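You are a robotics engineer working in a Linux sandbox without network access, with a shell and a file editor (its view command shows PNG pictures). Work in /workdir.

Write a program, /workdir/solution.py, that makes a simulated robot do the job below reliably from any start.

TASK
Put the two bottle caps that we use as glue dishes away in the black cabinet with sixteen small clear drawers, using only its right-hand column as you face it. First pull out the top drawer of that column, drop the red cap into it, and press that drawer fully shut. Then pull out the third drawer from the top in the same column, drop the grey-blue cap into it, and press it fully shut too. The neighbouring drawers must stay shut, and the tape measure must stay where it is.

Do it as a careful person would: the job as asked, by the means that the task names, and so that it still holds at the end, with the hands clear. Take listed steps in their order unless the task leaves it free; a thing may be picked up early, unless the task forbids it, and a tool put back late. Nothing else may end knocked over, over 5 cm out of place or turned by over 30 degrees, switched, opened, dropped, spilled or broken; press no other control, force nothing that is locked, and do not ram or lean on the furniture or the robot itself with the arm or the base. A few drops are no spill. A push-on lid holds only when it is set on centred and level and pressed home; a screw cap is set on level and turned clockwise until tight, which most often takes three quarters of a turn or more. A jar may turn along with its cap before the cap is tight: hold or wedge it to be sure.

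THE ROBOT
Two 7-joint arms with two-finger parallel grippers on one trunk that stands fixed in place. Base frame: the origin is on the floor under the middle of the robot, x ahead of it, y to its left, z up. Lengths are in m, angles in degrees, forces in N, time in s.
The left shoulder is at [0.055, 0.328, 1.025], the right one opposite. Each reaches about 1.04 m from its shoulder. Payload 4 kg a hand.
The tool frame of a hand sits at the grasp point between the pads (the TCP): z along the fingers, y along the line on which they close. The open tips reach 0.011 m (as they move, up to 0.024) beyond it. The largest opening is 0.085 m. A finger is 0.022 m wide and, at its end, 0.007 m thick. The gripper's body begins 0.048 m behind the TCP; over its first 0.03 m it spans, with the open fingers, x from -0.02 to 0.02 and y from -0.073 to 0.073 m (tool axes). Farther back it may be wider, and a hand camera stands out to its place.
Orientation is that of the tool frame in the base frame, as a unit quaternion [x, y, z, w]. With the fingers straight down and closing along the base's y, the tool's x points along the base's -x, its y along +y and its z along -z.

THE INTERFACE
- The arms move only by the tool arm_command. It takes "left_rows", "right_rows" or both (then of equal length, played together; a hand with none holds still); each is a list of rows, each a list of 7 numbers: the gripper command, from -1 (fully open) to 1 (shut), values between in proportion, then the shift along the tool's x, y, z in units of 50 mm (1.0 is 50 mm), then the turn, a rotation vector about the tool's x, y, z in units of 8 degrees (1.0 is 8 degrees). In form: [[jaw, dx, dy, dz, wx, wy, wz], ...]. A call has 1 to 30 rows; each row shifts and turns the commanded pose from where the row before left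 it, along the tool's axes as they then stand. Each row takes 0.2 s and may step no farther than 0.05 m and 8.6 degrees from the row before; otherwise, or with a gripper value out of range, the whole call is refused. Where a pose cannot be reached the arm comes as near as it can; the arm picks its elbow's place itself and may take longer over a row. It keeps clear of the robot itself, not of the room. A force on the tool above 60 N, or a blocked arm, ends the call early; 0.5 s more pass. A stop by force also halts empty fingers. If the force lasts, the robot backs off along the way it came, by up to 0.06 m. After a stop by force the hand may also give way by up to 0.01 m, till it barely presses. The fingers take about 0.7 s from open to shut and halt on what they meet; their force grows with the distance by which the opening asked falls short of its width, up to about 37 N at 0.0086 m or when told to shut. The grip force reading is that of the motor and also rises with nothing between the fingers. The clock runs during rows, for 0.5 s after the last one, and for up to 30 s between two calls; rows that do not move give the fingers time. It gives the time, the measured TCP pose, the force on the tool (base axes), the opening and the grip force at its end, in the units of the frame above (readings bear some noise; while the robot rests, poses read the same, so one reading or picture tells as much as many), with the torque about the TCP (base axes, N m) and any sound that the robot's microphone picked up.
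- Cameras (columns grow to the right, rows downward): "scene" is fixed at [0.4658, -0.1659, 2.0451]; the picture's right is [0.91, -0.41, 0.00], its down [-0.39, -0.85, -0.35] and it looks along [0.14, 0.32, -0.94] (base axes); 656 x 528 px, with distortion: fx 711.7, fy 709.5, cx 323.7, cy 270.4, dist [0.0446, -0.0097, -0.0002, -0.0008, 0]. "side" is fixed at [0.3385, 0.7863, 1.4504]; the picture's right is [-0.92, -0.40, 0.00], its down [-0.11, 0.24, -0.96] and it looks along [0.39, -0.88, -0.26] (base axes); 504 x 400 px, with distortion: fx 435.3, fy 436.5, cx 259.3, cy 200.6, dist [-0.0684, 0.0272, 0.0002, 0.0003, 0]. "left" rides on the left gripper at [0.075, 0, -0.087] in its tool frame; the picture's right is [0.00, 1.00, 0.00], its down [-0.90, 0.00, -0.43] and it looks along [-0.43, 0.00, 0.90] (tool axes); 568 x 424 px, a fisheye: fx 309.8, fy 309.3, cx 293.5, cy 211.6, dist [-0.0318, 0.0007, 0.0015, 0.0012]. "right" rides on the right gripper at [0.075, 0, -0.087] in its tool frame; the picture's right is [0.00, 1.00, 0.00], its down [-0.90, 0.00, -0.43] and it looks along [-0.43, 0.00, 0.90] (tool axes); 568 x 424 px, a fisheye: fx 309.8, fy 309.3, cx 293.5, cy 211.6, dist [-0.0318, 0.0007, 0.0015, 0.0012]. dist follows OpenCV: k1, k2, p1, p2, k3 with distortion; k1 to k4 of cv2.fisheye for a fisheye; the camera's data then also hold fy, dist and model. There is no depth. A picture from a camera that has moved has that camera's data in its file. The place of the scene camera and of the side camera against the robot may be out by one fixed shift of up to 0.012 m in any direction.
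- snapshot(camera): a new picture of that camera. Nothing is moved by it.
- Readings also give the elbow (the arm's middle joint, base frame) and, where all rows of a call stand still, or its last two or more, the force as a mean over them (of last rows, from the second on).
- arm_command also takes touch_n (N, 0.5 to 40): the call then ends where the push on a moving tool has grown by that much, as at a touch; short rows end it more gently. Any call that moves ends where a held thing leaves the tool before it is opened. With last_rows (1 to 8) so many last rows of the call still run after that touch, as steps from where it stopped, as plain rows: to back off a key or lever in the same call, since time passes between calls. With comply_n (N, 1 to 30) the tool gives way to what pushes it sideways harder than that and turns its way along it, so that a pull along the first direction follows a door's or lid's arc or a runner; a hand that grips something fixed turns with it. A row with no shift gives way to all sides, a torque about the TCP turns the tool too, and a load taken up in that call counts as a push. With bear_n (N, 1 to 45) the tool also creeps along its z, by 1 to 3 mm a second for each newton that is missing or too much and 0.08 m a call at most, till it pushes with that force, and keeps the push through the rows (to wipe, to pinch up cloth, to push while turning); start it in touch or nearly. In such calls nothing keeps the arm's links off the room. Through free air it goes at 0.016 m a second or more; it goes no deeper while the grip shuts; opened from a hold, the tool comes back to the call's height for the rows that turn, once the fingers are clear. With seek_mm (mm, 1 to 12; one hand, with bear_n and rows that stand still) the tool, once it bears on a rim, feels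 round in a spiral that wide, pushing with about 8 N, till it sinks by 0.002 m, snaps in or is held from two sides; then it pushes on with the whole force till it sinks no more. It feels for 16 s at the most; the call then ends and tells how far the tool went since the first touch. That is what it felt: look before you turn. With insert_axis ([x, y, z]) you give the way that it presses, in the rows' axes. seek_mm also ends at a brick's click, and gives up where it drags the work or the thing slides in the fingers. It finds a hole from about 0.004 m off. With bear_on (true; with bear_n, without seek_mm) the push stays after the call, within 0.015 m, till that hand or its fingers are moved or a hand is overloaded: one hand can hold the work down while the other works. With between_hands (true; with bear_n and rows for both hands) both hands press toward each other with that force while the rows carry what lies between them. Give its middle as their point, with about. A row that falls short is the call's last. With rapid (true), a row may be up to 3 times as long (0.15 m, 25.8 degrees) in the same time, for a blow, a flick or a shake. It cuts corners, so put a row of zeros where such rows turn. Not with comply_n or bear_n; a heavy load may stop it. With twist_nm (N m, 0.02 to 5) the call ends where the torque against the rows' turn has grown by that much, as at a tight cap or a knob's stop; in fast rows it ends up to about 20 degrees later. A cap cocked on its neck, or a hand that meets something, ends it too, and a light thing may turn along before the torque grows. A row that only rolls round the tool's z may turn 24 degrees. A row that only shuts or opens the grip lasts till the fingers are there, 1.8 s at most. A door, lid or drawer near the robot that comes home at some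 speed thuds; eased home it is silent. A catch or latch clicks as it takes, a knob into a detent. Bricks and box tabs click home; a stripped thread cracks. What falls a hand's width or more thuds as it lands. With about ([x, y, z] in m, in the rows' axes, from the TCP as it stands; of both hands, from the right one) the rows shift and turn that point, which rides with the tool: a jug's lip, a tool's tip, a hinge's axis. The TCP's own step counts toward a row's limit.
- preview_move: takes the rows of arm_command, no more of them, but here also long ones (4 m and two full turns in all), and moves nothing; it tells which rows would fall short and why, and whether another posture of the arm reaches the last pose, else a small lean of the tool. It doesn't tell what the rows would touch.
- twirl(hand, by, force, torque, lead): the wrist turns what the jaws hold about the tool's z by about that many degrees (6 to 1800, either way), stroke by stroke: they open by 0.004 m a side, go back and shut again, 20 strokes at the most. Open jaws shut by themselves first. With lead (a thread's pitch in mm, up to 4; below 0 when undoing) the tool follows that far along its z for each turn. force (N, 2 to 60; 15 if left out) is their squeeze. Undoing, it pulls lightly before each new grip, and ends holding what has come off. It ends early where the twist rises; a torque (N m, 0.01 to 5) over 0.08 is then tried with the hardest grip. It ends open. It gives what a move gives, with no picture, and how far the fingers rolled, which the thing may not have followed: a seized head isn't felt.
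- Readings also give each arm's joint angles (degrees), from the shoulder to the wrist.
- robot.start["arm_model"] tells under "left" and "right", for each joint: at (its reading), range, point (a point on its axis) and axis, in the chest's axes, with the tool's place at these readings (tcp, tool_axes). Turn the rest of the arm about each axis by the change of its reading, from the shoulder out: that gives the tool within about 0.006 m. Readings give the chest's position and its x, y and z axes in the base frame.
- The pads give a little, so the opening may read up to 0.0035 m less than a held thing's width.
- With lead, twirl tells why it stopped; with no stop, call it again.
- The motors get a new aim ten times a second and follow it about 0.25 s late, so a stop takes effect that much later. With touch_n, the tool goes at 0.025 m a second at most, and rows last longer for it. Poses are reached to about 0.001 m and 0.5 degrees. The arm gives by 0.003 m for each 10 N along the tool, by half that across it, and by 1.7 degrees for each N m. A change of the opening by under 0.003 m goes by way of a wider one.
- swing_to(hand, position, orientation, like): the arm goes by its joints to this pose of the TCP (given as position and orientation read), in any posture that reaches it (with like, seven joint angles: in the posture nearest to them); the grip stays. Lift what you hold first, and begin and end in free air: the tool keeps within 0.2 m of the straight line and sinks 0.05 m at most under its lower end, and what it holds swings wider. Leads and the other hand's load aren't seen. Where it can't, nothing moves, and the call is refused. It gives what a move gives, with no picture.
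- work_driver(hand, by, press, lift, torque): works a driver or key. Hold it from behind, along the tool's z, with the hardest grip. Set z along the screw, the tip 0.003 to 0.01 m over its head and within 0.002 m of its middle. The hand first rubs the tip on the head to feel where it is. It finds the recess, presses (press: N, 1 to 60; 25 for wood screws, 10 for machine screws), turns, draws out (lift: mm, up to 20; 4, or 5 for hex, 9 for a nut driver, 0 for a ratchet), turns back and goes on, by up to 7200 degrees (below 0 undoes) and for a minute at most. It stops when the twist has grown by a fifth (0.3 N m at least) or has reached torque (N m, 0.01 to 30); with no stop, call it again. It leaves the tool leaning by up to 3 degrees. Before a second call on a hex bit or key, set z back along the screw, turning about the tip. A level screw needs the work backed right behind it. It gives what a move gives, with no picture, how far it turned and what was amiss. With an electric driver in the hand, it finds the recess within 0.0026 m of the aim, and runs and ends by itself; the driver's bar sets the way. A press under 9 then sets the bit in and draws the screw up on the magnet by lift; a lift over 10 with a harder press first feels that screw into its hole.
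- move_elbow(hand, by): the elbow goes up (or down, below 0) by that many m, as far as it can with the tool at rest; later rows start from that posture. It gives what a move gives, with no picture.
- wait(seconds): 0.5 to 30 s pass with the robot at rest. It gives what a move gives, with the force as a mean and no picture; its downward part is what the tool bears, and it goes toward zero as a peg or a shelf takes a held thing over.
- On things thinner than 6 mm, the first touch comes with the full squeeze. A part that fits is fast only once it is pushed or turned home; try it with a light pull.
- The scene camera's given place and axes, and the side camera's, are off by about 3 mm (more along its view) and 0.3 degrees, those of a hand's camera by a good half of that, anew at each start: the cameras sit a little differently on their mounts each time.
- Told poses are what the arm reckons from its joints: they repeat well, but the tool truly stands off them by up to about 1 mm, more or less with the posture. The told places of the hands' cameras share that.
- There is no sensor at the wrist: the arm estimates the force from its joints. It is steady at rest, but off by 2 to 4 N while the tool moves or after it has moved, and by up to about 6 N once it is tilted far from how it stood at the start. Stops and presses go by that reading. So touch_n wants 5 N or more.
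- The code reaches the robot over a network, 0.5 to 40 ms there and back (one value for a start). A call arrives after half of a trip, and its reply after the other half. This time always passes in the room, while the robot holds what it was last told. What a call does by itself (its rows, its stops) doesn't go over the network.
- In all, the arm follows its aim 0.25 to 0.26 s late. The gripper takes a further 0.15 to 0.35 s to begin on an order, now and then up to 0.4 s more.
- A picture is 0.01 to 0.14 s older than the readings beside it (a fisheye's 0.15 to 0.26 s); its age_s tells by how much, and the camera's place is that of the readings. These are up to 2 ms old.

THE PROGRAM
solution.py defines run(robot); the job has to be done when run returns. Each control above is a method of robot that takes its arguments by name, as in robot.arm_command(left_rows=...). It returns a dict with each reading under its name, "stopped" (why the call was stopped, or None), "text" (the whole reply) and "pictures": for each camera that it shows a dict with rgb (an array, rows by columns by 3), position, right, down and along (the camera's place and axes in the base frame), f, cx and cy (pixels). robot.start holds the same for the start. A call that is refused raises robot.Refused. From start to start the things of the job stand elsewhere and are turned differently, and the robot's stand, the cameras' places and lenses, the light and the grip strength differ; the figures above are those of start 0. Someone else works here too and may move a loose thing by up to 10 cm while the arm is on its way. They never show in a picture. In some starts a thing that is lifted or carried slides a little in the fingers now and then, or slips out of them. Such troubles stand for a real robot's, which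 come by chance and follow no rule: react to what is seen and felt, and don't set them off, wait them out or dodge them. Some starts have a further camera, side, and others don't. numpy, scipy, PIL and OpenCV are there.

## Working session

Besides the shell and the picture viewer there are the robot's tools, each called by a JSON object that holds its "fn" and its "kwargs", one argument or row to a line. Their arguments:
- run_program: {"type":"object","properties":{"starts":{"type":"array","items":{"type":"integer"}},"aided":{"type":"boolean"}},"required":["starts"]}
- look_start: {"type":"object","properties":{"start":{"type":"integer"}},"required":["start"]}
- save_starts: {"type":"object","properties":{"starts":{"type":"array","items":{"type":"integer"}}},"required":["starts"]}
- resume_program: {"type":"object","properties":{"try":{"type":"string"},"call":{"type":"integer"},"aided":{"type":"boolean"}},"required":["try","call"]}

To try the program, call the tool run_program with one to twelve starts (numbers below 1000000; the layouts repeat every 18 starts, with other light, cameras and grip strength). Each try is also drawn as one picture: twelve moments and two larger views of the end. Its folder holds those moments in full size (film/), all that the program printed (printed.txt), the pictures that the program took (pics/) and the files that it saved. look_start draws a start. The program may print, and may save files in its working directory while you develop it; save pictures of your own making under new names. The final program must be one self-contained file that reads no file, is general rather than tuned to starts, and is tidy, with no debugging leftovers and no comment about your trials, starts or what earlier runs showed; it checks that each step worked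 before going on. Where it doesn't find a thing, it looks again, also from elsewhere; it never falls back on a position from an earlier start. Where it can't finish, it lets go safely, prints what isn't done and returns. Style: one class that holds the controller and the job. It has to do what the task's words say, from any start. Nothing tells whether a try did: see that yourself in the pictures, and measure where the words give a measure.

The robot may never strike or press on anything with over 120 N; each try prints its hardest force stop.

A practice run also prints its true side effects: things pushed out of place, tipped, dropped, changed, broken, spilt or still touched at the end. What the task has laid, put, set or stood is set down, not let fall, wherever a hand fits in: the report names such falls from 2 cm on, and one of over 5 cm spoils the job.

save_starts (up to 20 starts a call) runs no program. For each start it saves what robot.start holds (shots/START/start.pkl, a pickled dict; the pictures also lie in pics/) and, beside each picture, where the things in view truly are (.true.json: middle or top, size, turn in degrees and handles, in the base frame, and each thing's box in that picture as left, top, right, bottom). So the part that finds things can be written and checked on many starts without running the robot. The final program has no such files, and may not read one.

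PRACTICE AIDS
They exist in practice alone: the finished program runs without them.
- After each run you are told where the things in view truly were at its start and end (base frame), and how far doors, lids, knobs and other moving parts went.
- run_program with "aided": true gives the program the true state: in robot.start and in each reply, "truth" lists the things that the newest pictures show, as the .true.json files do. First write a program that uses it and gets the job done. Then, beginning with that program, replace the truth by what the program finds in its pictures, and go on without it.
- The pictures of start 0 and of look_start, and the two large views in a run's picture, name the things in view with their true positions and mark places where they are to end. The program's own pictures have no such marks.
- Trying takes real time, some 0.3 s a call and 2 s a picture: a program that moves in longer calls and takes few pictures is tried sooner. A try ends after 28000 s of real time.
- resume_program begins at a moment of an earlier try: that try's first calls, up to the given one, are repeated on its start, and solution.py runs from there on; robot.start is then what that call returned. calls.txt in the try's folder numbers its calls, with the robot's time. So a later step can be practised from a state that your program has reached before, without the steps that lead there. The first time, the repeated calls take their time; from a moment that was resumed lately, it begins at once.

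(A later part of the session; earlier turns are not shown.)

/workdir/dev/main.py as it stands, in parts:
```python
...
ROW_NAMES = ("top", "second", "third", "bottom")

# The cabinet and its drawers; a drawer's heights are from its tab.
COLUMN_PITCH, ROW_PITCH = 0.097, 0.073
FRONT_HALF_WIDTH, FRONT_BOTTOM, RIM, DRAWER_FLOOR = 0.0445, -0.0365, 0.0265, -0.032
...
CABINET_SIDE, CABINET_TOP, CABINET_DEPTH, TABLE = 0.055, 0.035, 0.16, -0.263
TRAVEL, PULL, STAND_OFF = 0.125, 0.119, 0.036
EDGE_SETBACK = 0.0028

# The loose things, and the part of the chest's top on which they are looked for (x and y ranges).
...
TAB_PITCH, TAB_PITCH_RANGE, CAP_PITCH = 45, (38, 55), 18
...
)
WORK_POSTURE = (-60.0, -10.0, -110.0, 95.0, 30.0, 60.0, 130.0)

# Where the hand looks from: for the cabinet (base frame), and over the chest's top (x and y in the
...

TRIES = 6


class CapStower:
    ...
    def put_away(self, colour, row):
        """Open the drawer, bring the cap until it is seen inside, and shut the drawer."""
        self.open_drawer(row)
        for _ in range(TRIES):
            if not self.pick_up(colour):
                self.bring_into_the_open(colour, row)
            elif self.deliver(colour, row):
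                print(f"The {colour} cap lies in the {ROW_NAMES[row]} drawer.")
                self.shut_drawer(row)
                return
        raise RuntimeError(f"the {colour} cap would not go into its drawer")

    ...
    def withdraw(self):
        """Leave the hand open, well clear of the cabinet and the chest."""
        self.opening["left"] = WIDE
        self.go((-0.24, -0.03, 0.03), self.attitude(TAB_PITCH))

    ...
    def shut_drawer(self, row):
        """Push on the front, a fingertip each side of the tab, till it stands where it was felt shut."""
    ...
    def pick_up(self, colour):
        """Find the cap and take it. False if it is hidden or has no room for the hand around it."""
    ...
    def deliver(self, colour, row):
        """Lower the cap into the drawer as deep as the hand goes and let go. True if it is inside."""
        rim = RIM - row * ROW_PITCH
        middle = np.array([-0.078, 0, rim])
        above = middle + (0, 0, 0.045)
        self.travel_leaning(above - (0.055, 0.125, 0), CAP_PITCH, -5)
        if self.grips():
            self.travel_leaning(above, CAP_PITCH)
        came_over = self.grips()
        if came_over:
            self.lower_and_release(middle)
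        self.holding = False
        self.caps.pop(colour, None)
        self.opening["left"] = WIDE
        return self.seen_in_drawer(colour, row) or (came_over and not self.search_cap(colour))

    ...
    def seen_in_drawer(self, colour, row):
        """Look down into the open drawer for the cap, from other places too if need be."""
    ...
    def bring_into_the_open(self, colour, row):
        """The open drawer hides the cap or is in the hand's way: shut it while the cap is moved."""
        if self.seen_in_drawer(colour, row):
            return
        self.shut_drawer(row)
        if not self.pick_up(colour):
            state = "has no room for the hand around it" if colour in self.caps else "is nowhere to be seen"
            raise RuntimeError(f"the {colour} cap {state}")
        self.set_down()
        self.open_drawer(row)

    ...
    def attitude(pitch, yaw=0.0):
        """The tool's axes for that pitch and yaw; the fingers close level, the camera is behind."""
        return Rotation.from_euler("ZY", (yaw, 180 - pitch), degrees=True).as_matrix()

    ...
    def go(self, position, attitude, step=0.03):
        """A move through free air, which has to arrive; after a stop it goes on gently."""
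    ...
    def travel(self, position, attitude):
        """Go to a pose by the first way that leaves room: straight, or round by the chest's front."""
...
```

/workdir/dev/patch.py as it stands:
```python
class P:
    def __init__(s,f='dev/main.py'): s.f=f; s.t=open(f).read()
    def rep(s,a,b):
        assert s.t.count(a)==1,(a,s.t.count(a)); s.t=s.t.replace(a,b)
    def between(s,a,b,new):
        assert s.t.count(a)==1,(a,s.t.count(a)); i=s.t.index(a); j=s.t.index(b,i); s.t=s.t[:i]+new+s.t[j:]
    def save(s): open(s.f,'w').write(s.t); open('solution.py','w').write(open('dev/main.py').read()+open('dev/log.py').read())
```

```bash
cd /workdir && python3 - <<'E'
import sys,re; sys.path.insert(0,'dev')
from patch import P
p=P()
p.rep('''            if not self.pick_up(colour):
                self.bring_into_the_open(colour, row)
            elif self.deliver(colour, row):
                print(f"The {colour} cap lies in the {ROW_NAMES[row]} drawer.")
                self.shut_drawer(row)
                return
''','''            picked = self.pick_up(colour)
            inside = self.deliver(colour, row) if picked else self.seen_in_drawer(colour, row)
            if inside:
                print(f"The {colour} cap lies in the {ROW_NAMES[row]} drawer.")
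                self.shut_drawer(row)
                return
            if not picked:
                self.bring_into_the_open(colour, row)
''')
p.rep('''        if self.seen_in_drawer(colour, row):
            return
        self.shut_drawer(row)
''','''        self.shut_drawer(row)
''')
p.rep("self.go((-0.24, -0.03, 0.03), self.attitude(TAB_PITCH))","self.travel((-0.24, -0.03, 0.03), self.attitude(TAB_PITCH))")
p.rep('''# The cabinet and its drawers; a drawer's heights are from its tab.
''','''# The cabinet and its drawers. A drawer's heights are from its tab; TABLE is the level of the top of
# the chest on which the cabinet stands.
''')
p.rep('''TRAVEL, PULL, STAND_OFF = 0.125, 0.119, 0.036
EDGE_SETBACK = 0.0028
''','''EDGE_SETBACK = 0.0028  # of the dark grid behind the drawers' fronts

# A drawer's whole travel, how far it is pulled, and the fingertips' distance before they touch it.
TRAVEL, PULL, STAND_OFF = 0.125, 0.119, 0.036
''')
p.rep('''WORK_POSTURE = (-60.0, -10.0, -110.0, 95.0, 30.0, 60.0, 130.0)
''','''
# The left arm's joint angles from which the whole job is in reach: elbow up, wrist free to roll.
WORK_POSTURE = (-60.0, -10.0, -110.0, 95.0, 30.0, 60.0, 130.0)
''')
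p.rep('''
TRIES = 6
''','''
TRIES = 6  # at finding, gripping and bringing a cap
''')
p.rep('''        """Lower the cap into the drawer as deep as the hand goes and let go. True if it is inside."""''',
'''        """Carry the cap over the drawer and let it go there.

        True if it is seen inside, or has left the fingers over the drawer and is seen nowhere else.
        """''')
p.save()
E
sed -n 405,830p dev/main.py | grep -n -E "def |\"\"\"" | head -120 | cut -c1-140; python3 -m pyflakes dev/main.py 2>&1 | head; awk 'length>118' dev/main.py
```

```text
14:    def plan_grasp(self, colour):
15:        """Choose the hand's pose on the cap and its way in: (position, attitude, way) or None."""
39:    def clearance(self, position, attitude, caps=()):
40:        """The least distance from the hand to the cabinet, the wall, the tape measure and those caps."""
59:    def path_clearance(self, poses):
60:        """The least clearance along straight moves through those poses."""
70:    def reach_left(self, position, attitude):
71:        """How far the wrist is from being too far from the shoulder, or too near to it."""
76:    def pitch_to_reach(self, places, pitch, yaw=0.0, spare=0.025):
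77:        """That pitch, or the nearest to it that leaves so much reach to spare at all those places."""
87:    def leaning(self, position, pitch, yaw=0.0, spare=0.025):
88:        """The attitude with that pitch, or with what it takes to reach the place."""
92:    def attitude(pitch, yaw=0.0):
93:        """The tool's axes for that pitch and yaw; the fingers close level, the camera is behind."""
97:    def tip_length(opening):
98:        """How far the fingertips stand beyond the TCP at that opening."""
101:    def fingertip_reach(self, opening, lean):
102:        """How far the fingertips' corner stands before the TCP, toward a face they lean from by that angle."""
107:    def sample_hand():
108:        """Points all over the hand's surface, in the tool frame."""
120:    def use_frame(self, place):
121:        """Give all places from now on in the frame of a cabinet at that (x, y, z, yaw)."""
125:    def shift_frame(self, shift):
126:        """Correct the cabinet's frame by what the hand has felt."""
129:    def from_base(self, point):
132:    def pose(self, hand="left"):
133:        """The measured position and attitude of a hand, in the frame in use."""
137:    def jaw(self, hand="left"):
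140:    def grips(self):
141:        """Whether the shut fingers have something between them."""
144:    def pinches_tab(self):
147:    def set_fingers(self, opening):
151:    def move(self, position, attitude, step=0.03, hand="left", **options):
152:        """Move straight to a pose. True if the hand got there unhindered."""
169:    def stands_at(self, position, attitude, hand="left"):
174:    def notice_slip(self):
175:        """Where the cap has slipped out, stop squeezing."""
181:    def go(self, position, attitude, step=0.03):
182:        """A move through free air, which has to arrive; after a stop it goes on gently."""
190:    def travel(self, position, attitude):
191:        """Go to a pose by the first way that leaves room: straight, or round by the chest's front."""
206:    def travel_leaning(self, position, pitch, yaw=0.0):
210:    def press(self, aim, direction, force):
211:        """Feel along a direction for a surface expected at aim. True if it is felt, and not far too soon."""
222:    def look(self, camera="left"):
226:    def project(picture, points):
227:        """The pixels at which base-frame points show."""
244:    def locate(self, picture, pixel, height):
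245:        """The point at that height which shows at a pixel, in the frame in use; None if there is none."""
255:    def brightness(picture):
259:    def search_cabinet(self, picture):
260:        """Match the dark grid round sixteen pale fronts over all distances and yaws: (x, y, z, yaw)."""
289:    def fit_cabinet(self, picture, place):
290:        """Settle the drawer fronts' edges on the picture's. Gives the place, and the share that fits."""
305:        def contrast(trial, span):
319:    def note_things(self, picture, colour):
320:        """Take the places of the caps and the tape measure from a picture. True if that cap shows."""
333:    def tints(picture):
334:        """The shares of red, green and blue in each pixel, and its brightness."""
340:    def cylinder(radius, length, axis=(0, 0, 1)):
341:        """Points on the two rims of a cylinder about its middle."""
346:    def blobs(self, picture, mask, level, region, shapes):
347:        """Blobs of a mask that show whole and could be one of the shapes, resting on that level in the region.
351:        """
376:    def find_cap(self, picture, colour, level, region, least=0.85):
377:        """The middle of that cap if it rests on that level in the region, else None.
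380:        """
388:    def behind_tape(self, picture, point):
389:        """Whether the line of sight to a point meets the tape measure, whose button looks like a cap."""
398:    def best_of(found):
399:        """The place that agrees best among those (agreement, place), or None."""
402:    def cap_candidates(self, picture, colour, level, region):
403:        """Blobs of that cap's colour, cut out at many thresholds: how cap-like each is, and its middle.
406:        """
423:    def find_tape(self, picture):
424:        """The middle of the tape measure, a dark upright disc with blue parts, if it shows whole."""
python3.13: No module named pyflakes
```

```bash
cd /workdir && cp dev/main.py solution.py && python3 -c "import solution" && md5sum solution.py && grep -n -E "open\(|pickle|truth|dbg" solution.py | grep -v "def \|self\.\(bring\|open\)"
```

```text
7341afa95b60c24fd3b5397bd8dfccb7  solution.py
```

{"fn": "run_program", "kwargs": {
  "starts": [1000,1001,1002,1003,1004,1005,1006,1007,1008]
}}

```text
start 1000: the program ran to its end; ended at 137 s after 79 calls; force stops 0; side effects: none; picture: runs/013_start1000/film.png
truly, at the start (base frame, m): top right small parts cabinet drawer middle [0.652, 0.125, 1.128], slid to 0.0 (shut 0.0, open 0.125); bottle cap middle [0.465, -0.026, 0.886], turned -162.0 degrees; top right small parts cabinet drawer inside top [0.654, 0.125, 1.111], turned -90.0 degrees; third right small parts cabinet drawer middle [0.652, 0.125, 0.982], slid to 0.0 (shut 0.0, open 0.125); bottle cap middle [0.371, 0.003, 0.886], turned -162.0 degrees; third right small parts cabinet drawer inside top [0.654, 0.125, 0.965], turned -90.0 degrees; second right small parts cabinet drawer middle [0.652, 0.125, 1.055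], slid to 0.0 (shut 0.0, open 0.125); top second small parts cabinet drawer middle [0.652, 0.319, 1.128], slid to 0.0 (shut 0.0, open 0.125); second second small parts cabinet drawer middle [0.652, 0.319, 1.055], slid to 0.0 (shut 0.0, open 0.125); top left small parts cabinet drawer middle [0.652, 0.416, 1.128], slid to 0.0 (shut 0.0, open 0.125); second left small parts cabinet drawer middle [0.652, 0.416, 1.055], slid to 0.0 (shut 0.0, open 0.125); top third small parts cabinet drawer middle [0.652, 0.222, 1.128], slid to 0.0 (shut 0.0, open 0.125); second third small parts cabinet drawer middle [0.652, 0.222, 1.055], slid to 0.0 (shut 0.0, open 0.125); third second small parts cabinet drawer middle [0.652, 0.319, 0.982], slid to 0.0 (shut 0.0, open 0.125); third left small parts cabinet drawer middle [0.652, 0.416, 0.982], slid to 0.0 (shut 0.0, open 0.125); third third small parts cabinet drawer middle [0.652, 0.222, 0.982], slid to 0.0 (shut 0.0, open 0.125)
truly, at the end (base frame, m): top right small parts cabinet drawer middle [0.652, 0.125, 1.128], slid to -0.0 (shut 0.0, open 0.125); bottle cap middle [0.621, 0.121, 1.117], turned -154.0 degrees; top right small parts cabinet drawer inside top [0.654, 0.125, 1.111], turned -90.0 degrees; third right small parts cabinet drawer middle [0.652, 0.125, 0.982], slid to -0.0 (shut 0.0, open 0.125); bottle cap middle [0.623, 0.122, 0.971], turned -154.0 degrees; second right small parts cabinet drawer middle [0.652, 0.125, 1.055], slid to 0.0 (shut 0.0, open 0.125); top third small parts cabinet drawer middle [0.652, 0.222, 1.128], slid to 0.0 (shut 0.0, open 0.125); second third small parts cabinet drawer middle [0.652, 0.222, 1.055], slid to 0.0 (shut 0.0, open 0.125); tape measure middle [0.563, -0.07, 0.913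], turned -120.0 degrees; top second small parts cabinet drawer middle [0.652, 0.319, 1.128], slid to 0.0 (shut 0.0, open 0.125); third third small parts cabinet drawer middle [0.652, 0.222, 0.982], slid to 0.0 (shut 0.0, open 0.125); second second small parts cabinet drawer middle [0.652, 0.319, 1.055], slid to 0.0 (shut 0.0, open 0.125); bottom right small parts cabinet drawer middle [0.652, 0.125, 0.909], slid to 0.0 (shut 0.0, open 0.125); bottom third small parts cabinet drawer middle [0.652, 0.222, 0.909], slid to 0.0 (shut 0.0, open 0.125); third second small parts cabinet drawer middle [0.652, 0.319, 0.982], slid to 0.0 (shut 0.0, open 0.125); top chest drawer middle [0.455, 0.09, 0.749], slid to 0.0 (shut 0.0, open 0.343)
truly, parts that move: top right small parts cabinet drawer slides from 0 (shut) to 125 (open) mm: 0 at the start, 0 to 118.8 on the way, -0 at the end; third right small parts cabinet drawer slides from 0 (shut) to 125 (open) mm: 0 at the start, 0 to 119 on the way, -0 at the end; second right small parts cabinet drawer slides from 0 (shut) to 125 (open) mm: 0 at the start, 0 to 0 on the way, 0 at the end; top second small parts cabinet drawer slides from 0 (shut) to 125 (open) mm: 0 at the start, 0 to 0 on the way, 0 at the end; second second small parts cabinet drawer slides from 0 (shut) to 125 (open) mm: 0 at the start, 0 to 0 on the way, 0 at the end; top left small parts cabinet drawer slides from 0 (shut) to 125 (open) mm: 0 at the start, 0 to 0 on the way, 0 at the end; second left small parts cabinet drawer slides from 0 (shut) to 125 (open) mm: 0 at the start, 0 to 0 on the way, 0 at the end; top third small parts cabinet drawer slides from 0 (shut) to 125 (open) mm: 0 at the start, 0 to 0 on the way, 0 at the end
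The top drawer is out by 119 mm.
The red cap lies in the top drawer.
The top drawer is shut.
The third drawer is out by 119 mm.
The grey-blue cap lies in the third drawer.
The third drawer is shut.
Done: both caps are in their drawers, and the drawers are shut.

start 1001: the program ran to its end; ended at 138 s after 79 calls; force stops 0; side effects: none; picture: runs/013_start1001/film.png
truly, at the start (base frame, m): top right small parts cabinet drawer middle [0.702, 0.225, 1.128], slid to 0.0 (shut 0.0, open 0.125); bottle cap middle [0.44, -0.079, 0.886], turned -57.0 degrees; top right small parts cabinet drawer inside top [0.704, 0.225, 1.111], turned -90.0 degrees; third right small parts cabinet drawer middle [0.702, 0.225, 0.982], slid to 0.0 (shut 0.0, open 0.125); bottle cap middle [0.464, -0.016, 0.886], turned -21.0 degrees; third right small parts cabinet drawer inside top [0.704, 0.225, 0.965], turned -90.0 degrees; second right small parts cabinet drawer middle [0.702, 0.225, 1.055], slid to 0.0 (shut 0.0, open 0.125); top third small parts cabinet drawer middle [0.702, 0.322, 1.128], slid to 0.0 (shut 0.0, open 0.125); second third small parts cabinet drawer middle [0.702, 0.322, 1.055], slid to 0.0 (shut 0.0, open 0.125); top second small parts cabinet drawer middle [0.702, 0.419, 1.128], slid to 0.0 (shut 0.0, open 0.125); second second small parts cabinet drawer middle [0.702, 0.419, 1.055], slid to 0.0 (shut 0.0, open 0.125); third third small parts cabinet drawer middle [0.702, 0.322, 0.982], slid to 0.0 (shut 0.0, open 0.125); third second small parts cabinet drawer middle [0.702, 0.419, 0.982], slid to 0.0 (shut 0.0, open 0.125); top left small parts cabinet drawer middle [0.702, 0.516, 1.128], slid to 0.0 (shut 0.0, open 0.125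); second left small parts cabinet drawer middle [0.702, 0.516, 1.055], slid to 0.0 (shut 0.0, open 0.125); bottom third small parts cabinet drawer middle [0.702, 0.322, 0.909], slid to 0.0 (shut 0.0, open 0.125)
truly, at the end (base frame, m): top right small parts cabinet drawer middle [0.702, 0.225, 1.128], slid to -0.0 (shut 0.0, open 0.125); bottle cap middle [0.676, 0.223, 1.117], turned -83.0 degrees; top right small parts cabinet drawer inside top [0.704, 0.225, 1.111], turned -90.0 degrees; third right small parts cabinet drawer middle [0.702, 0.225, 0.982], slid to -0.0 (shut 0.0, open 0.125); bottle cap middle [0.698, 0.215, 0.971], turned -17.0 degrees; second right small parts cabinet drawer middle [0.702, 0.225, 1.055], slid to 0.0 (shut 0.0, open 0.125); top third small parts cabinet drawer middle [0.702, 0.322, 1.128], slid to 0.0 (shut 0.0, open 0.125); second third small parts cabinet drawer middle [0.702, 0.322, 1.055], slid to 0.0 (shut 0.0, open 0.125); tape measure middle [0.62, 0.03, 0.913], turned -120.0 degrees; top second small parts cabinet drawer middle [0.702, 0.419, 1.128], slid to 0.0 (shut 0.0, open 0.125); third third small parts cabinet drawer middle [0.702, 0.322, 0.982], slid to 0.0 (shut 0.0, open 0.125); second second small parts cabinet drawer middle [0.702, 0.419, 1.055], slid to 0.0 (shut 0.0, open 0.125); bottom right small parts cabinet drawer middle [0.702, 0.225, 0.909], slid to 0.0 (shut 0.0, open 0.125); bottom third small parts cabinet drawer middle [0.702, 0.322, 0.909], slid to 0.0 (shut 0.0, open 0.125); third second small parts cabinet drawer middle [0.702, 0.419, 0.982], slid to 0.0 (shut 0.0, open 0.125); top chest drawer middle [0.505, 0.19, 0.749], slid to 0.0 (shut 0.0, open 0.343)
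truly, parts that move: top right small parts cabinet drawer slides from 0 (shut) to 125 (open) mm: 0 at the start, 0 to 120.3 on the way, -0 at the end; third right small parts cabinet drawer slides from 0 (shut) to 125 (open) mm: 0 at the start, 0 to 118.6 on the way, -0 at the end; second right small parts cabinet drawer slides from 0 (shut) to 125 (open) mm: 0 at the start, 0 to 0 on the way, 0 at the end; top third small parts cabinet drawer slides from 0 (shut) to 125 (open) mm: 0 at the start, 0 to 0 on the way, 0 at the end; second third small parts cabinet drawer slides from 0 (shut) to 125 (open) mm: 0 at the start, 0 to 0 on the way, 0 at the end; top second small parts cabinet drawer slides from 0 (shut) to 125 (open) mm: 0 at the start, 0 to 0 on the way, 0 at the end; second second small parts cabinet drawer slides from 0 (shut) to 125 (open) mm: 0 at the start, 0 to 0 on the way, 0 at the end; third third small parts cabinet drawer slides from 0 (shut) to 125 (open) mm: 0 at the start, 0 to 0 on the way, 0 at the end
The top drawer is out by 120 mm.
The red cap lies in the top drawer.
The top drawer is shut.
The third drawer is out by 118 mm.
The grey-blue cap lies in the third drawer.
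The third drawer is shut.
Done: both caps are in their drawers, and the drawers are shut.

start 1002: the program ran to its end; ended at 138 s after 79 calls; force stops 0; side effects: none; picture: runs/013_start1002/film.png
truly, at the start (base frame, m): top right small parts cabinet drawer middle [0.652, 0.175, 1.128], slid to 0.0 (shut 0.0, open 0.125); bottle cap middle [0.361, -0.006, 0.886], turned 143.0 degrees; top right small parts cabinet drawer inside top [0.654, 0.175, 1.111], turned -90.0 degrees; third right small parts cabinet drawer middle [0.652, 0.175, 0.982], slid to 0.0 (shut 0.0, open 0.125); bottle cap middle [0.413, 0.055, 0.886], turned -6.0 degrees; third right small parts cabinet drawer inside top [0.654, 0.175, 0.965], turned -90.0 degrees; second right small parts cabinet drawer middle [0.652, 0.175, 1.055], slid to 0.0 (shut 0.0, open 0.125); top second small parts cabinet drawer middle [0.652, 0.369, 1.128], slid to 0.0 (shut 0.0, open 0.125); top third small parts cabinet drawer middle [0.652, 0.272, 1.128], slid to 0.0 (shut 0.0, open 0.125); second second small parts cabinet drawer middle [0.652, 0.369, 1.055], slid to 0.0 (shut 0.0, open 0.125); second third small parts cabinet drawer middle [0.652, 0.272, 1.055], slid to 0.0 (shut 0.0, open 0.125); top left small parts cabinet drawer middle [0.652, 0.466, 1.128], slid to 0.0 (shut 0.0, open 0.125); second left small parts cabinet drawer middle [0.652, 0.466, 1.055], slid to 0.0 (shut 0.0, open 0.125); third second small parts cabinet drawer middle [0.652, 0.369, 0.982], slid to 0.0 (shut 0.0, open 0.125); third third small parts cabinet drawer middle [0.652, 0.272, 0.982], slid to 0.0 (shut 0.0, open 0.125); third left small parts cabinet drawer middle [0.652, 0.466, 0.982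], slid to 0.0 (shut 0.0, open 0.125)
truly, at the end (base frame, m): top right small parts cabinet drawer middle [0.652, 0.175, 1.128], slid to -0.0 (shut 0.0, open 0.125); bottle cap middle [0.624, 0.173, 1.117], turned 154.0 degrees; top right small parts cabinet drawer inside top [0.654, 0.175, 1.111], turned -90.0 degrees; third right small parts cabinet drawer middle [0.652, 0.175, 0.982], slid to -0.0 (shut 0.0, open 0.125); bottle cap middle [0.62, 0.174, 0.971], turned -1.0 degrees; second right small parts cabinet drawer middle [0.652, 0.175, 1.055], slid to 0.0 (shut 0.0, open 0.125); top third small parts cabinet drawer middle [0.652, 0.272, 1.128], slid to 0.0 (shut 0.0, open 0.125); second third small parts cabinet drawer middle [0.652, 0.272, 1.055], slid to 0.0 (shut 0.0, open 0.125); third third small parts cabinet drawer middle [0.652, 0.272, 0.982], slid to 0.0 (shut 0.0, open 0.125); top second small parts cabinet drawer middle [0.652, 0.369, 1.128], slid to 0.0 (shut 0.0, open 0.125); second second small parts cabinet drawer middle [0.652, 0.369, 1.055], slid to 0.0 (shut 0.0, open 0.125); bottom right small parts cabinet drawer middle [0.652, 0.175, 0.909], slid to 0.0 (shut 0.0, open 0.125); bottom third small parts cabinet drawer middle [0.652, 0.272, 0.909], slid to 0.0 (shut 0.0, open 0.125); third second small parts cabinet drawer middle [0.652, 0.369, 0.982], slid to 0.0 (shut 0.0, open 0.125); top chest drawer middle [0.455, 0.14, 0.749], slid to 0.0 (shut 0.0, open 0.343)
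truly, parts that move: top right small parts cabinet drawer slides from 0 (shut) to 125 (open) mm: 0 at the start, 0 to 119.9 on the way, -0 at the end; third right small parts cabinet drawer slides from 0 (shut) to 125 (open) mm: 0 at the start, 0 to 117.2 on the way, -0 at the end; second right small parts cabinet drawer slides from 0 (shut) to 125 (open) mm: 0 at the start, 0 to 0 on the way, 0 at the end; top second small parts cabinet drawer slides from 0 (shut) to 125 (open) mm: 0 at the start, 0 to 0 on the way, 0 at the end; top third small parts cabinet drawer slides from 0 (shut) to 125 (open) mm: 0 at the start, 0 to 0 on the way, 0 at the end; second second small parts cabinet drawer slides from 0 (shut) to 125 (open) mm: 0 at the start, 0 to 0 on the way, 0 at the end; second third small parts cabinet drawer slides from 0 (shut) to 125 (open) mm: 0 at the start, 0 to 0 on the way, 0 at the end; top left small parts cabinet drawer slides from 0 (shut) to 125 (open) mm: 0 at the start, 0 to 0 on the way, 0 at the end
The top drawer is out by 119 mm.
The red cap lies in the top drawer.
The top drawer is shut.
The third drawer is out by 117 mm.
The grey-blue cap lies in the third drawer.
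The third drawer is shut.
Done: both caps are in their drawers, and the drawers are shut.

start 1003: the program ran to its end; ended at 138 s after 79 calls; force stops 0; side effects: none; picture: runs/013_start1003/film.png
truly, at the start (base frame, m): top right small parts cabinet drawer middle [0.602, 0.225, 1.128], slid to 0.0 (shut 0.0, open 0.125); bottle cap middle [0.449, -0.023, 0.886], turned -51.0 degrees; third right small parts cabinet drawer middle [0.602, 0.225, 0.982], slid to 0.0 (shut 0.0, open 0.125); bottle cap middle [0.268, 0.073, 0.886], turned 72.0 degrees; third right small parts cabinet drawer inside top [0.604, 0.225, 0.965], turned -90.0 degrees; second right small parts cabinet drawer middle [0.602, 0.225, 1.055], slid to 0.0 (shut 0.0, open 0.125); top third small parts cabinet drawer middle [0.602, 0.322, 1.128], slid to 0.0 (shut 0.0, open 0.125); second third small parts cabinet drawer middle [0.602, 0.322, 1.055], slid to 0.0 (shut 0.0, open 0.125); top second small parts cabinet drawer middle [0.602, 0.419, 1.128], slid to 0.0 (shut 0.0, open 0.125); second second small parts cabinet drawer middle [0.602, 0.419, 1.055], slid to 0.0 (shut 0.0, open 0.125); third third small parts cabinet drawer middle [0.602, 0.322, 0.982], slid to 0.0 (shut 0.0, open 0.125); third second small parts cabinet drawer middle [0.602, 0.419, 0.982], slid to 0.0 (shut 0.0, open 0.125); top left small parts cabinet drawer middle [0.602, 0.516, 1.128], slid to 0.0 (shut 0.0, open 0.125); second left small parts cabinet drawer middle [0.602, 0.516, 1.055], slid to 0.0 (shut 0.0, open 0.125); bottom third small parts cabinet drawer middle [0.602, 0.322, 0.909], slid to 0.0 (shut 0.0, open 0.125); third left small parts cabinet drawer middle [0.602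, 0.516, 0.982], slid to 0.0 (shut 0.0, open 0.125)
truly, at the end (base frame, m): top right small parts cabinet drawer middle [0.602, 0.225, 1.128], slid to -0.0 (shut 0.0, open 0.125); bottle cap middle [0.576, 0.223, 1.117], turned -50.0 degrees; top right small parts cabinet drawer inside top [0.604, 0.225, 1.111], turned -90.0 degrees; third right small parts cabinet drawer middle [0.602, 0.225, 0.982], slid to -0.0 (shut 0.0, open 0.125); bottle cap middle [0.57, 0.235, 0.971], turned 69.0 degrees; third right small parts cabinet drawer inside top [0.604, 0.225, 0.965], turned -90.0 degrees; second right small parts cabinet drawer middle [0.602, 0.225, 1.055], slid to 0.0 (shut 0.0, open 0.125); top third small parts cabinet drawer middle [0.602, 0.322, 1.128], slid to 0.0 (shut 0.0, open 0.125); second third small parts cabinet drawer middle [0.602, 0.322, 1.055], slid to 0.0 (shut 0.0, open 0.125); top second small parts cabinet drawer middle [0.602, 0.419, 1.128], slid to 0.0 (shut 0.0, open 0.125); third third small parts cabinet drawer middle [0.602, 0.322, 0.982], slid to 0.0 (shut 0.0, open 0.125); tape measure middle [0.537, 0.03, 0.913], turned -120.0 degrees; second second small parts cabinet drawer middle [0.602, 0.419, 1.055], slid to 0.0 (shut 0.0, open 0.125); bottom right small parts cabinet drawer middle [0.602, 0.225, 0.909], slid to 0.0 (shut 0.0, open 0.125); bottom third small parts cabinet drawer middle [0.602, 0.322, 0.909], slid to 0.0 (shut 0.0, open 0.125); third second small parts cabinet drawer middle [0.602, 0.419, 0.982], slid to 0.0 (shut 0.0, open 0.125)
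truly, parts that move: top right small parts cabinet drawer slides from 0 (shut) to 125 (open) mm: 0 at the start, 0 to 119.9 on the way, -0 at the end; third right small parts cabinet drawer slides from 0 (shut) to 125 (open) mm: 0 at the start, 0 to 118.2 on the way, -0 at the end; second right small parts cabinet drawer slides from 0 (shut) to 125 (open) mm: 0 at the start, 0 to 0 on the way, 0 at the end; top third small parts cabinet drawer slides from 0 (shut) to 125 (open) mm: 0 at the start, 0 to 0 on the way, 0 at the end; second third small parts cabinet drawer slides from 0 (shut) to 125 (open) mm: 0 at the start, 0 to 0 on the way, 0 at the end; top second small parts cabinet drawer slides from 0 (shut) to 125 (open) mm: 0 at the start, 0 to 0 on the way, 0 at the end; second second small parts cabinet drawer slides from 0 (shut) to 125 (open) mm: 0 at the start, 0 to 0 on the way, 0 at the end; third third small parts cabinet drawer slides from 0 (shut) to 125 (open) mm: 0 at the start, 0 to 0 on the way, 0 at the end
The top drawer is out by 119 mm.
The red cap lies in the top drawer.
The top drawer is shut.
The third drawer is out by 118 mm.
The grey-blue cap lies in the third drawer.
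The third drawer is shut.
Done: both caps are in their drawers, and the drawers are shut.

start 1004: the program ran to its end; ended at 128 s after 79 calls; force stops 0; side effects: none; picture: runs/013_start1004/film.png
truly, at the start (base frame, m): top right small parts cabinet drawer middle [0.852, 0.075, 1.128], slid to 0.0 (shut 0.0, open 0.125); bottle cap middle [0.663, -0.157, 0.886], turned -149.0 degrees; third right small parts cabinet drawer middle [0.852, 0.075, 0.982], slid to 0.0 (shut 0.0, open 0.125); bottle cap middle [0.566, -0.095, 0.886], turned -89.0 degrees; second right small parts cabinet drawer middle [0.852, 0.075, 1.055], slid to 0.0 (shut 0.0, open 0.125)
truly, at the end (base frame, m): top right small parts cabinet drawer middle [0.852, 0.075, 1.128], slid to -0.0 (shut 0.0, open 0.125); bottle cap middle [0.826, 0.066, 1.117], turned -147.0 degrees; top right small parts cabinet drawer inside top [0.854, 0.075, 1.111], turned -90.0 degrees; third right small parts cabinet drawer middle [0.852, 0.075, 0.982], slid to -0.0 (shut 0.0, open 0.125); bottle cap middle [0.822, 0.075, 0.971], turned -80.0 degrees; second right small parts cabinet drawer middle [0.852, 0.075, 1.055], slid to 0.0 (shut 0.0, open 0.125); top third small parts cabinet drawer middle [0.852, 0.172, 1.128], slid to 0.0 (shut 0.0, open 0.125); second third small parts cabinet drawer middle [0.852, 0.172, 1.055], slid to 0.0 (shut 0.0, open 0.125); top second small parts cabinet drawer middle [0.852, 0.269, 1.128], slid to 0.0 (shut 0.0, open 0.125); third third small parts cabinet drawer middle [0.852, 0.172, 0.982], slid to 0.0 (shut 0.0, open 0.125); second second small parts cabinet drawer middle [0.852, 0.269, 1.055], slid to 0.0 (shut 0.0, open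 0.125); bottom right small parts cabinet drawer middle [0.852, 0.075, 0.909], slid to 0.0 (shut 0.0, open 0.125); bottom third small parts cabinet drawer middle [0.852, 0.172, 0.909], slid to 0.0 (shut 0.0, open 0.125); third second small parts cabinet drawer middle [0.852, 0.269, 0.982], slid to 0.0 (shut 0.0, open 0.125); top chest drawer middle [0.655, 0.04, 0.749], slid to 0.0 (shut 0.0, open 0.343)
truly, parts that move: top right small parts cabinet drawer slides from 0 (shut) to 125 (open) mm: 0 at the start, 0 to 118.1 on the way, -0 at the end; third right small parts cabinet drawer slides from 0 (shut) to 125 (open) mm: 0 at the start, 0 to 120.7 on the way, -0 at the end; second right small parts cabinet drawer slides from 0 (shut) to 125 (open) mm: 0 at the start, 0 to 0 on the way, 0 at the end; top third small parts cabinet drawer slides from 0 (shut) to 125 (open) mm: 0 at the start, 0 to 0 on the way, 0 at the end; second third small parts cabinet drawer slides from 0 (shut) to 125 (open) mm: 0 at the start, 0 to 0 on the way, 0 at the end; third third small parts cabinet drawer slides from 0 (shut) to 125 (open) mm: 0 at the start, 0 to 0 on the way, 0 at the end; top second small parts cabinet drawer slides from 0 (shut) to 125 (open) mm: 0 at the start, 0 to 0 on the way, 0 at the end; second second small parts cabinet drawer slides from 0 (shut) to 125 (open) mm: 0 at the start, 0 to 0 on the way, 0 at the end
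The top drawer is out by 119 mm.
The red cap lies in the top drawer.
The top drawer is shut.
The third drawer is out by 120 mm.
The grey-blue cap lies in the third drawer.
The third drawer is shut.
Done: both caps are in their drawers, and the drawers are shut.

start 1005: the program ran to its end; ended at 137 s after 79 calls; force stops 0; side effects: none; picture: runs/013_start1005/film.png
truly, at the start (base frame, m): top right small parts cabinet drawer middle [0.702, 0.125, 1.128], slid to 0.0 (shut 0.0, open 0.125); bottle cap middle [0.512, -0.176, 0.886], turned 25.0 degrees; top right small parts cabinet drawer inside top [0.704, 0.125, 1.111], turned -90.0 degrees; third right small parts cabinet drawer middle [0.702, 0.125, 0.982], slid to 0.0 (shut 0.0, open 0.125); bottle cap middle [0.419, -0.095, 0.886], turned 113.0 degrees; second right small parts cabinet drawer middle [0.702, 0.125, 1.055], slid to 0.0 (shut 0.0, open 0.125); top second small parts cabinet drawer middle [0.702, 0.319, 1.128], slid to 0.0 (shut 0.0, open 0.125); second second small parts cabinet drawer middle [0.702, 0.319, 1.055], slid to 0.0 (shut 0.0, open 0.125); top left small parts cabinet drawer middle [0.702, 0.416, 1.128], slid to 0.0 (shut 0.0, open 0.125); second left small parts cabinet drawer middle [0.702, 0.416, 1.055], slid to 0.0 (shut 0.0, open 0.125); top third small parts cabinet drawer middle [0.702, 0.222, 1.128], slid to 0.0 (shut 0.0, open 0.125); second third small parts cabinet drawer middle [0.702, 0.222, 1.055], slid to 0.0 (shut 0.0, open 0.125); third second small parts cabinet drawer middle [0.702, 0.319, 0.982], slid to 0.0 (shut 0.0, open 0.125); third left small parts cabinet drawer middle [0.702, 0.416, 0.982], slid to 0.0 (shut 0.0,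 open 0.125); third third small parts cabinet drawer middle [0.702, 0.222, 0.982], slid to 0.0 (shut 0.0, open 0.125); bottom second small parts cabinet drawer middle [0.702, 0.319, 0.909], slid to 0.0 (shut 0.0, open 0.125)
truly, at the end (base frame, m): top right small parts cabinet drawer middle [0.702, 0.125, 1.128], slid to -0.0 (shut 0.0, open 0.125); bottle cap middle [0.673, 0.124, 1.117], turned 38.0 degrees; third right small parts cabinet drawer middle [0.702, 0.125, 0.982], slid to -0.0 (shut 0.0, open 0.125); bottle cap middle [0.672, 0.119, 0.971], turned 129.0 degrees; second right small parts cabinet drawer middle [0.702, 0.125, 1.055], slid to 0.0 (shut 0.0, open 0.125); top third small parts cabinet drawer middle [0.702, 0.222, 1.128], slid to 0.0 (shut 0.0, open 0.125); second third small parts cabinet drawer middle [0.702, 0.222, 1.055], slid to 0.0 (shut 0.0, open 0.125); third third small parts cabinet drawer middle [0.702, 0.222, 0.982], slid to 0.0 (shut 0.0, open 0.125); top second small parts cabinet drawer middle [0.702, 0.319, 1.128], slid to 0.0 (shut 0.0, open 0.125); second second small parts cabinet drawer middle [0.702, 0.319, 1.055], slid to 0.0 (shut 0.0, open 0.125); bottom right small parts cabinet drawer middle [0.702, 0.125, 0.909], slid to 0.0 (shut 0.0, open 0.125); bottom third small parts cabinet drawer middle [0.702, 0.222, 0.909], slid to 0.0 (shut 0.0, open 0.125); third second small parts cabinet drawer middle [0.702, 0.319, 0.982], slid to 0.0 (shut 0.0, open 0.125); top chest drawer middle [0.505, 0.09, 0.749], slid to 0.0 (shut 0.0, open 0.343)
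truly, parts that move: top right small parts cabinet drawer slides from 0 (shut) to 125 (open) mm: 0 at the start, 0 to 119.5 on the way, -0 at the end; third right small parts cabinet drawer slides from 0 (shut) to 125 (open) mm: 0 at the start, 0 to 119.9 on the way, -0 at the end; second right small parts cabinet drawer slides from 0 (shut) to 125 (open) mm: 0 at the start, 0 to 0 on the way, 0 at the end; top second small parts cabinet drawer slides from 0 (shut) to 125 (open) mm: 0 at the start, 0 to 0 on the way, 0 at the end; second second small parts cabinet drawer slides from 0 (shut) to 125 (open) mm: 0 at the start, 0 to 0 on the way, 0 at the end; top left small parts cabinet drawer slides from 0 (shut) to 125 (open) mm: 0 at the start, 0 to 0 on the way, 0 at the end; second left small parts cabinet drawer slides from 0 (shut) to 125 (open) mm: 0 at the start, 0 to 0 on the way, 0 at the end; top third small parts cabinet drawer slides from 0 (shut) to 125 (open) mm: 0 at the start, 0 to 0 on the way, 0 at the end
The top drawer is out by 119 mm.
The red cap lies in the top drawer.
The top drawer is shut.
The third drawer is out by 119 mm.
The grey-blue cap lies in the third drawer.
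The third drawer is shut.
Done: both caps are in their drawers, and the drawers are shut.

start 1006: the program ran to its end; ended at 136 s after 79 calls; force stops 0; side effects: none; picture: runs/013_start1006/film.png
truly, at the start (base frame, m): top right small parts cabinet drawer middle [0.852, 0.175, 1.128], slid to 0.0 (shut 0.0, open 0.125); bottle cap middle [0.517, -0.004, 0.886], turned 77.0 degrees; third right small parts cabinet drawer middle [0.852, 0.175, 0.982], slid to 0.0 (shut 0.0, open 0.125); bottle cap middle [0.531, 0.09, 0.886], turned -80.0 degrees; second right small parts cabinet drawer middle [0.852, 0.175, 1.055], slid to 0.0 (shut 0.0, open 0.125)
truly, at the end (base frame, m): top right small parts cabinet drawer middle [0.852, 0.175, 1.128], slid to -0.0 (shut 0.0, open 0.125); bottle cap middle [0.825, 0.175, 1.117], turned 77.0 degrees; third right small parts cabinet drawer middle [0.852, 0.175, 0.982], slid to -0.0 (shut 0.0, open 0.125); bottle cap middle [0.823, 0.172, 0.971], turned -88.0 degrees; second right small parts cabinet drawer middle [0.852, 0.175, 1.055], slid to 0.0 (shut 0.0, open 0.125); top third small parts cabinet drawer middle [0.852, 0.272, 1.128], slid to 0.0 (shut 0.0, open 0.125); second third small parts cabinet drawer middle [0.852, 0.272, 1.055], slid to 0.0 (shut 0.0, open 0.125); top second small parts cabinet drawer middle [0.852, 0.369, 1.128], slid to 0.0 (shut 0.0, open 0.125); third third small parts cabinet drawer middle [0.852, 0.272, 0.982], slid to 0.0 (shut 0.0, open 0.125); second second small parts cabinet drawer middle [0.852, 0.369, 1.055], slid to 0.0 (shut 0.0, open 0.125); tape measure middle [0.827, 0.025, 0.913], turned -120.0 degrees; bottom right small parts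 cabinet drawer middle [0.852, 0.175, 0.909], slid to 0.0 (shut 0.0, open 0.125); bottom third small parts cabinet drawer middle [0.852, 0.272, 0.909], slid to 0.0 (shut 0.0, open 0.125); third second small parts cabinet drawer middle [0.852, 0.369, 0.982], slid to 0.0 (shut 0.0, open 0.125); top chest drawer middle [0.655, 0.14, 0.749], slid to 0.0 (shut 0.0, open 0.343)
truly, parts that move: top right small parts cabinet drawer slides from 0 (shut) to 125 (open) mm: 0 at the start, 0 to 119.9 on the way, -0 at the end; third right small parts cabinet drawer slides from 0 (shut) to 125 (open) mm: 0 at the start, 0 to 119.8 on the way, -0 at the end; second right small parts cabinet drawer slides from 0 (shut) to 125 (open) mm: 0 at the start, 0 to 0 on the way, 0 at the end; top third small parts cabinet drawer slides from 0 (shut) to 125 (open) mm: 0 at the start, 0 to 0 on the way, 0 at the end; second third small parts cabinet drawer slides from 0 (shut) to 125 (open) mm: 0 at the start, 0 to 0 on the way, 0 at the end; third third small parts cabinet drawer slides from 0 (shut) to 125 (open) mm: 0 at the start, 0 to 0 on the way, 0 at the end; top second small parts cabinet drawer slides from 0 (shut) to 125 (open) mm: 0 at the start, 0 to 0 on the way, 0 at the end; second second small parts cabinet drawer slides from 0 (shut) to 125 (open) mm: 0 at the start, 0 to 0 on the way, 0 at the end
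The top drawer is out by 120 mm.
The red cap lies in the top drawer.
The top drawer is shut.
The third drawer is out by 119 mm.
The grey-blue cap lies in the third drawer.
The third drawer is shut.
Done: both caps are in their drawers, and the drawers are shut.

start 1007: the program ran to its end; ended at 150 s after 87 calls; force stops 0; side effects: none; picture: runs/013_start1007/film.png
truly, at the start (base frame, m): top right small parts cabinet drawer middle [0.652, 0.175, 1.128], slid to 0.0 (shut 0.0, open 0.125); bottle cap middle [0.39, -0.031, 0.886], turned -45.0 degrees; top right small parts cabinet drawer inside top [0.654, 0.175, 1.111], turned -90.0 degrees; third right small parts cabinet drawer middle [0.652, 0.175, 0.982], slid to 0.0 (shut 0.0, open 0.125); bottle cap middle [0.313, 0.104, 0.886], turned -153.0 degrees; third right small parts cabinet drawer inside top [0.654, 0.175, 0.965], turned -90.0 degrees; second right small parts cabinet drawer middle [0.652, 0.175, 1.055], slid to 0.0 (shut 0.0, open 0.125); top second small parts cabinet drawer middle [0.652, 0.369, 1.128], slid to 0.0 (shut 0.0, open 0.125); top third small parts cabinet drawer middle [0.652, 0.272, 1.128], slid to 0.0 (shut 0.0, open 0.125); second second small parts cabinet drawer middle [0.652, 0.369, 1.055], slid to 0.0 (shut 0.0, open 0.125); second third small parts cabinet drawer middle [0.652, 0.272, 1.055], slid to 0.0 (shut 0.0, open 0.125); top left small parts cabinet drawer middle [0.652, 0.466, 1.128], slid to 0.0 (shut 0.0, open 0.125); second left small parts cabinet drawer middle [0.652, 0.466, 1.055], slid to 0.0 (shut 0.0, open 0.125); third second small parts cabinet drawer middle [0.652, 0.369, 0.982], slid to 0.0 (shut 0.0, open 0.125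); third third small parts cabinet drawer middle [0.652, 0.272, 0.982], slid to 0.0 (shut 0.0, open 0.125); third left small parts cabinet drawer middle [0.652, 0.466, 0.982], slid to 0.0 (shut 0.0, open 0.125)
truly, at the end (base frame, m): top right small parts cabinet drawer middle [0.652, 0.175, 1.128], slid to -0.0 (shut 0.0, open 0.125); bottle cap middle [0.621, 0.173, 1.117], turned -28.0 degrees; third right small parts cabinet drawer middle [0.652, 0.175, 0.982], slid to -0.0 (shut 0.0, open 0.125); bottle cap middle [0.617, 0.174, 0.971], turned -165.0 degrees; second right small parts cabinet drawer middle [0.652, 0.175, 1.055], slid to 0.0 (shut 0.0, open 0.125); top third small parts cabinet drawer middle [0.652, 0.272, 1.128], slid to 0.0 (shut 0.0, open 0.125); second third small parts cabinet drawer middle [0.652, 0.272, 1.055], slid to 0.0 (shut 0.0, open 0.125); top second small parts cabinet drawer middle [0.652, 0.369, 1.128], slid to 0.0 (shut 0.0, open 0.125); third third small parts cabinet drawer middle [0.652, 0.272, 0.982], slid to 0.0 (shut 0.0, open 0.125); second second small parts cabinet drawer middle [0.652, 0.369, 1.055], slid to 0.0 (shut 0.0, open 0.125); tape measure middle [0.627, 0.035, 0.913], turned -120.0 degrees; bottom right small parts cabinet drawer middle [0.652, 0.175, 0.909], slid to 0.0 (shut 0.0, open 0.125); bottom third small parts cabinet drawer middle [0.652, 0.272, 0.909], slid to 0.0 (shut 0.0, open 0.125); third second small parts cabinet drawer middle [0.652, 0.369, 0.982], slid to 0.0 (shut 0.0, open 0.125); top chest drawer middle [0.455, 0.14, 0.749], slid to 0.0 (shut 0.0, open 0.343)
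truly, parts that move: top right small parts cabinet drawer slides from 0 (shut) to 125 (open) mm: 0 at the start, 0 to 118.6 on the way, -0 at the end; third right small parts cabinet drawer slides from 0 (shut) to 125 (open) mm: 0 at the start, 0 to 120 on the way, -0 at the end; second right small parts cabinet drawer slides from 0 (shut) to 125 (open) mm: 0 at the start, 0 to 0 on the way, 0 at the end; top second small parts cabinet drawer slides from 0 (shut) to 125 (open) mm: 0 at the start, 0 to 0 on the way, 0 at the end; top third small parts cabinet drawer slides from 0 (shut) to 125 (open) mm: 0 at the start, 0 to 0 on the way, 0 at the end; second second small parts cabinet drawer slides from 0 (shut) to 125 (open) mm: 0 at the start, 0 to 0 on the way, 0 at the end; second third small parts cabinet drawer slides from 0 (shut) to 125 (open) mm: 0 at the start, 0 to 0 on the way, 0 at the end; top left small parts cabinet drawer slides from 0 (shut) to 125 (open) mm: 0 at the start, 0 to 0 on the way, 0 at the end
The top drawer is out by 118 mm.
The red cap lies in the top drawer.
The top drawer is shut.
The third drawer is out by 119 mm.
The grey-blue cap lies in the third drawer.
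The third drawer is shut.
Done: both caps are in their drawers, and the drawers are shut.

start 1008: the program ran to its end; ended at 137 s after 79 calls; force stops 0; side effects: none; picture: runs/013_start1008/film.png
truly, at the start (base frame, m): top right small parts cabinet drawer middle [0.902, 0.125, 1.128], slid to 0.0 (shut 0.0, open 0.125); bottle cap middle [0.69, -0.113, 0.886], turned 39.0 degrees; third right small parts cabinet drawer middle [0.902, 0.125, 0.982], slid to 0.0 (shut 0.0, open 0.125); bottle cap middle [0.651, -0.005, 0.886], turned -159.0 degrees; second right small parts cabinet drawer middle [0.902, 0.125, 1.055], slid to 0.0 (shut 0.0, open 0.125)
truly, at the end (base frame, m): top right small parts cabinet drawer middle [0.902, 0.125, 1.128], slid to -0.0 (shut 0.0, open 0.125); bottle cap middle [0.887, 0.122, 1.117], turned 51.0 degrees; third right small parts cabinet drawer middle [0.902, 0.125, 0.982], slid to -0.0 (shut 0.0, open 0.125); bottle cap middle [0.871, 0.124, 0.971], turned -164.0 degrees; third right small parts cabinet drawer inside top [0.904, 0.125, 0.965], turned -90.0 degrees; second right small parts cabinet drawer middle [0.902, 0.125, 1.055], slid to 0.0 (shut 0.0, open 0.125); top third small parts cabinet drawer middle [0.902, 0.222, 1.128], slid to 0.0 (shut 0.0, open 0.125); second third small parts cabinet drawer middle [0.902, 0.222, 1.055], slid to 0.0 (shut 0.0, open 0.125); tape measure middle [0.807, -0.07, 0.913], turned -120.0 degrees; third third small parts cabinet drawer middle [0.902, 0.222, 0.982], slid to 0.0 (shut 0.0, open 0.125); top second small parts cabinet drawer middle [0.902, 0.319, 1.128], slid to 0.0 (shut 0.0, open 0.125); second second small parts cabinet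 drawer middle [0.902, 0.319, 1.055], slid to 0.0 (shut 0.0, open 0.125); bottom right small parts cabinet drawer middle [0.902, 0.125, 0.909], slid to 0.0 (shut 0.0, open 0.125); bottom third small parts cabinet drawer middle [0.902, 0.222, 0.909], slid to 0.0 (shut 0.0, open 0.125); third second small parts cabinet drawer middle [0.902, 0.319, 0.982], slid to 0.0 (shut 0.0, open 0.125); top chest drawer middle [0.705, 0.09, 0.749], slid to 0.0 (shut 0.0, open 0.343)
truly, parts that move: top right small parts cabinet drawer slides from 0 (shut) to 125 (open) mm: 0 at the start, 0 to 120.2 on the way, -0 at the end; third right small parts cabinet drawer slides from 0 (shut) to 125 (open) mm: 0 at the start, 0 to 119.2 on the way, -0 at the end; second right small parts cabinet drawer slides from 0 (shut) to 125 (open) mm: 0 at the start, 0 to 0 on the way, 0 at the end; top third small parts cabinet drawer slides from 0 (shut) to 125 (open) mm: 0 at the start, 0 to 0 on the way, 0 at the end; second third small parts cabinet drawer slides from 0 (shut) to 125 (open) mm: 0 at the start, 0 to 0 on the way, 0 at the end; third third small parts cabinet drawer slides from 0 (shut) to 125 (open) mm: 0 at the start, 0 to 0 on the way, 0 at the end; top second small parts cabinet drawer slides from 0 (shut) to 125 (open) mm: 0 at the start, 0 to 0 on the way, 0 at the end; second second small parts cabinet drawer slides from 0 (shut) to 125 (open) mm: 0 at the start, 0 to 0 on the way, 0 at the end
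The top drawer is out by 119 mm.
The red cap lies in the top drawer.
The top drawer is shut.
The third drawer is out by 120 mm.
The grey-blue cap lies in the third drawer.
The third drawer is shut.
Done: both caps are in their drawers, and the drawers are shut.
```

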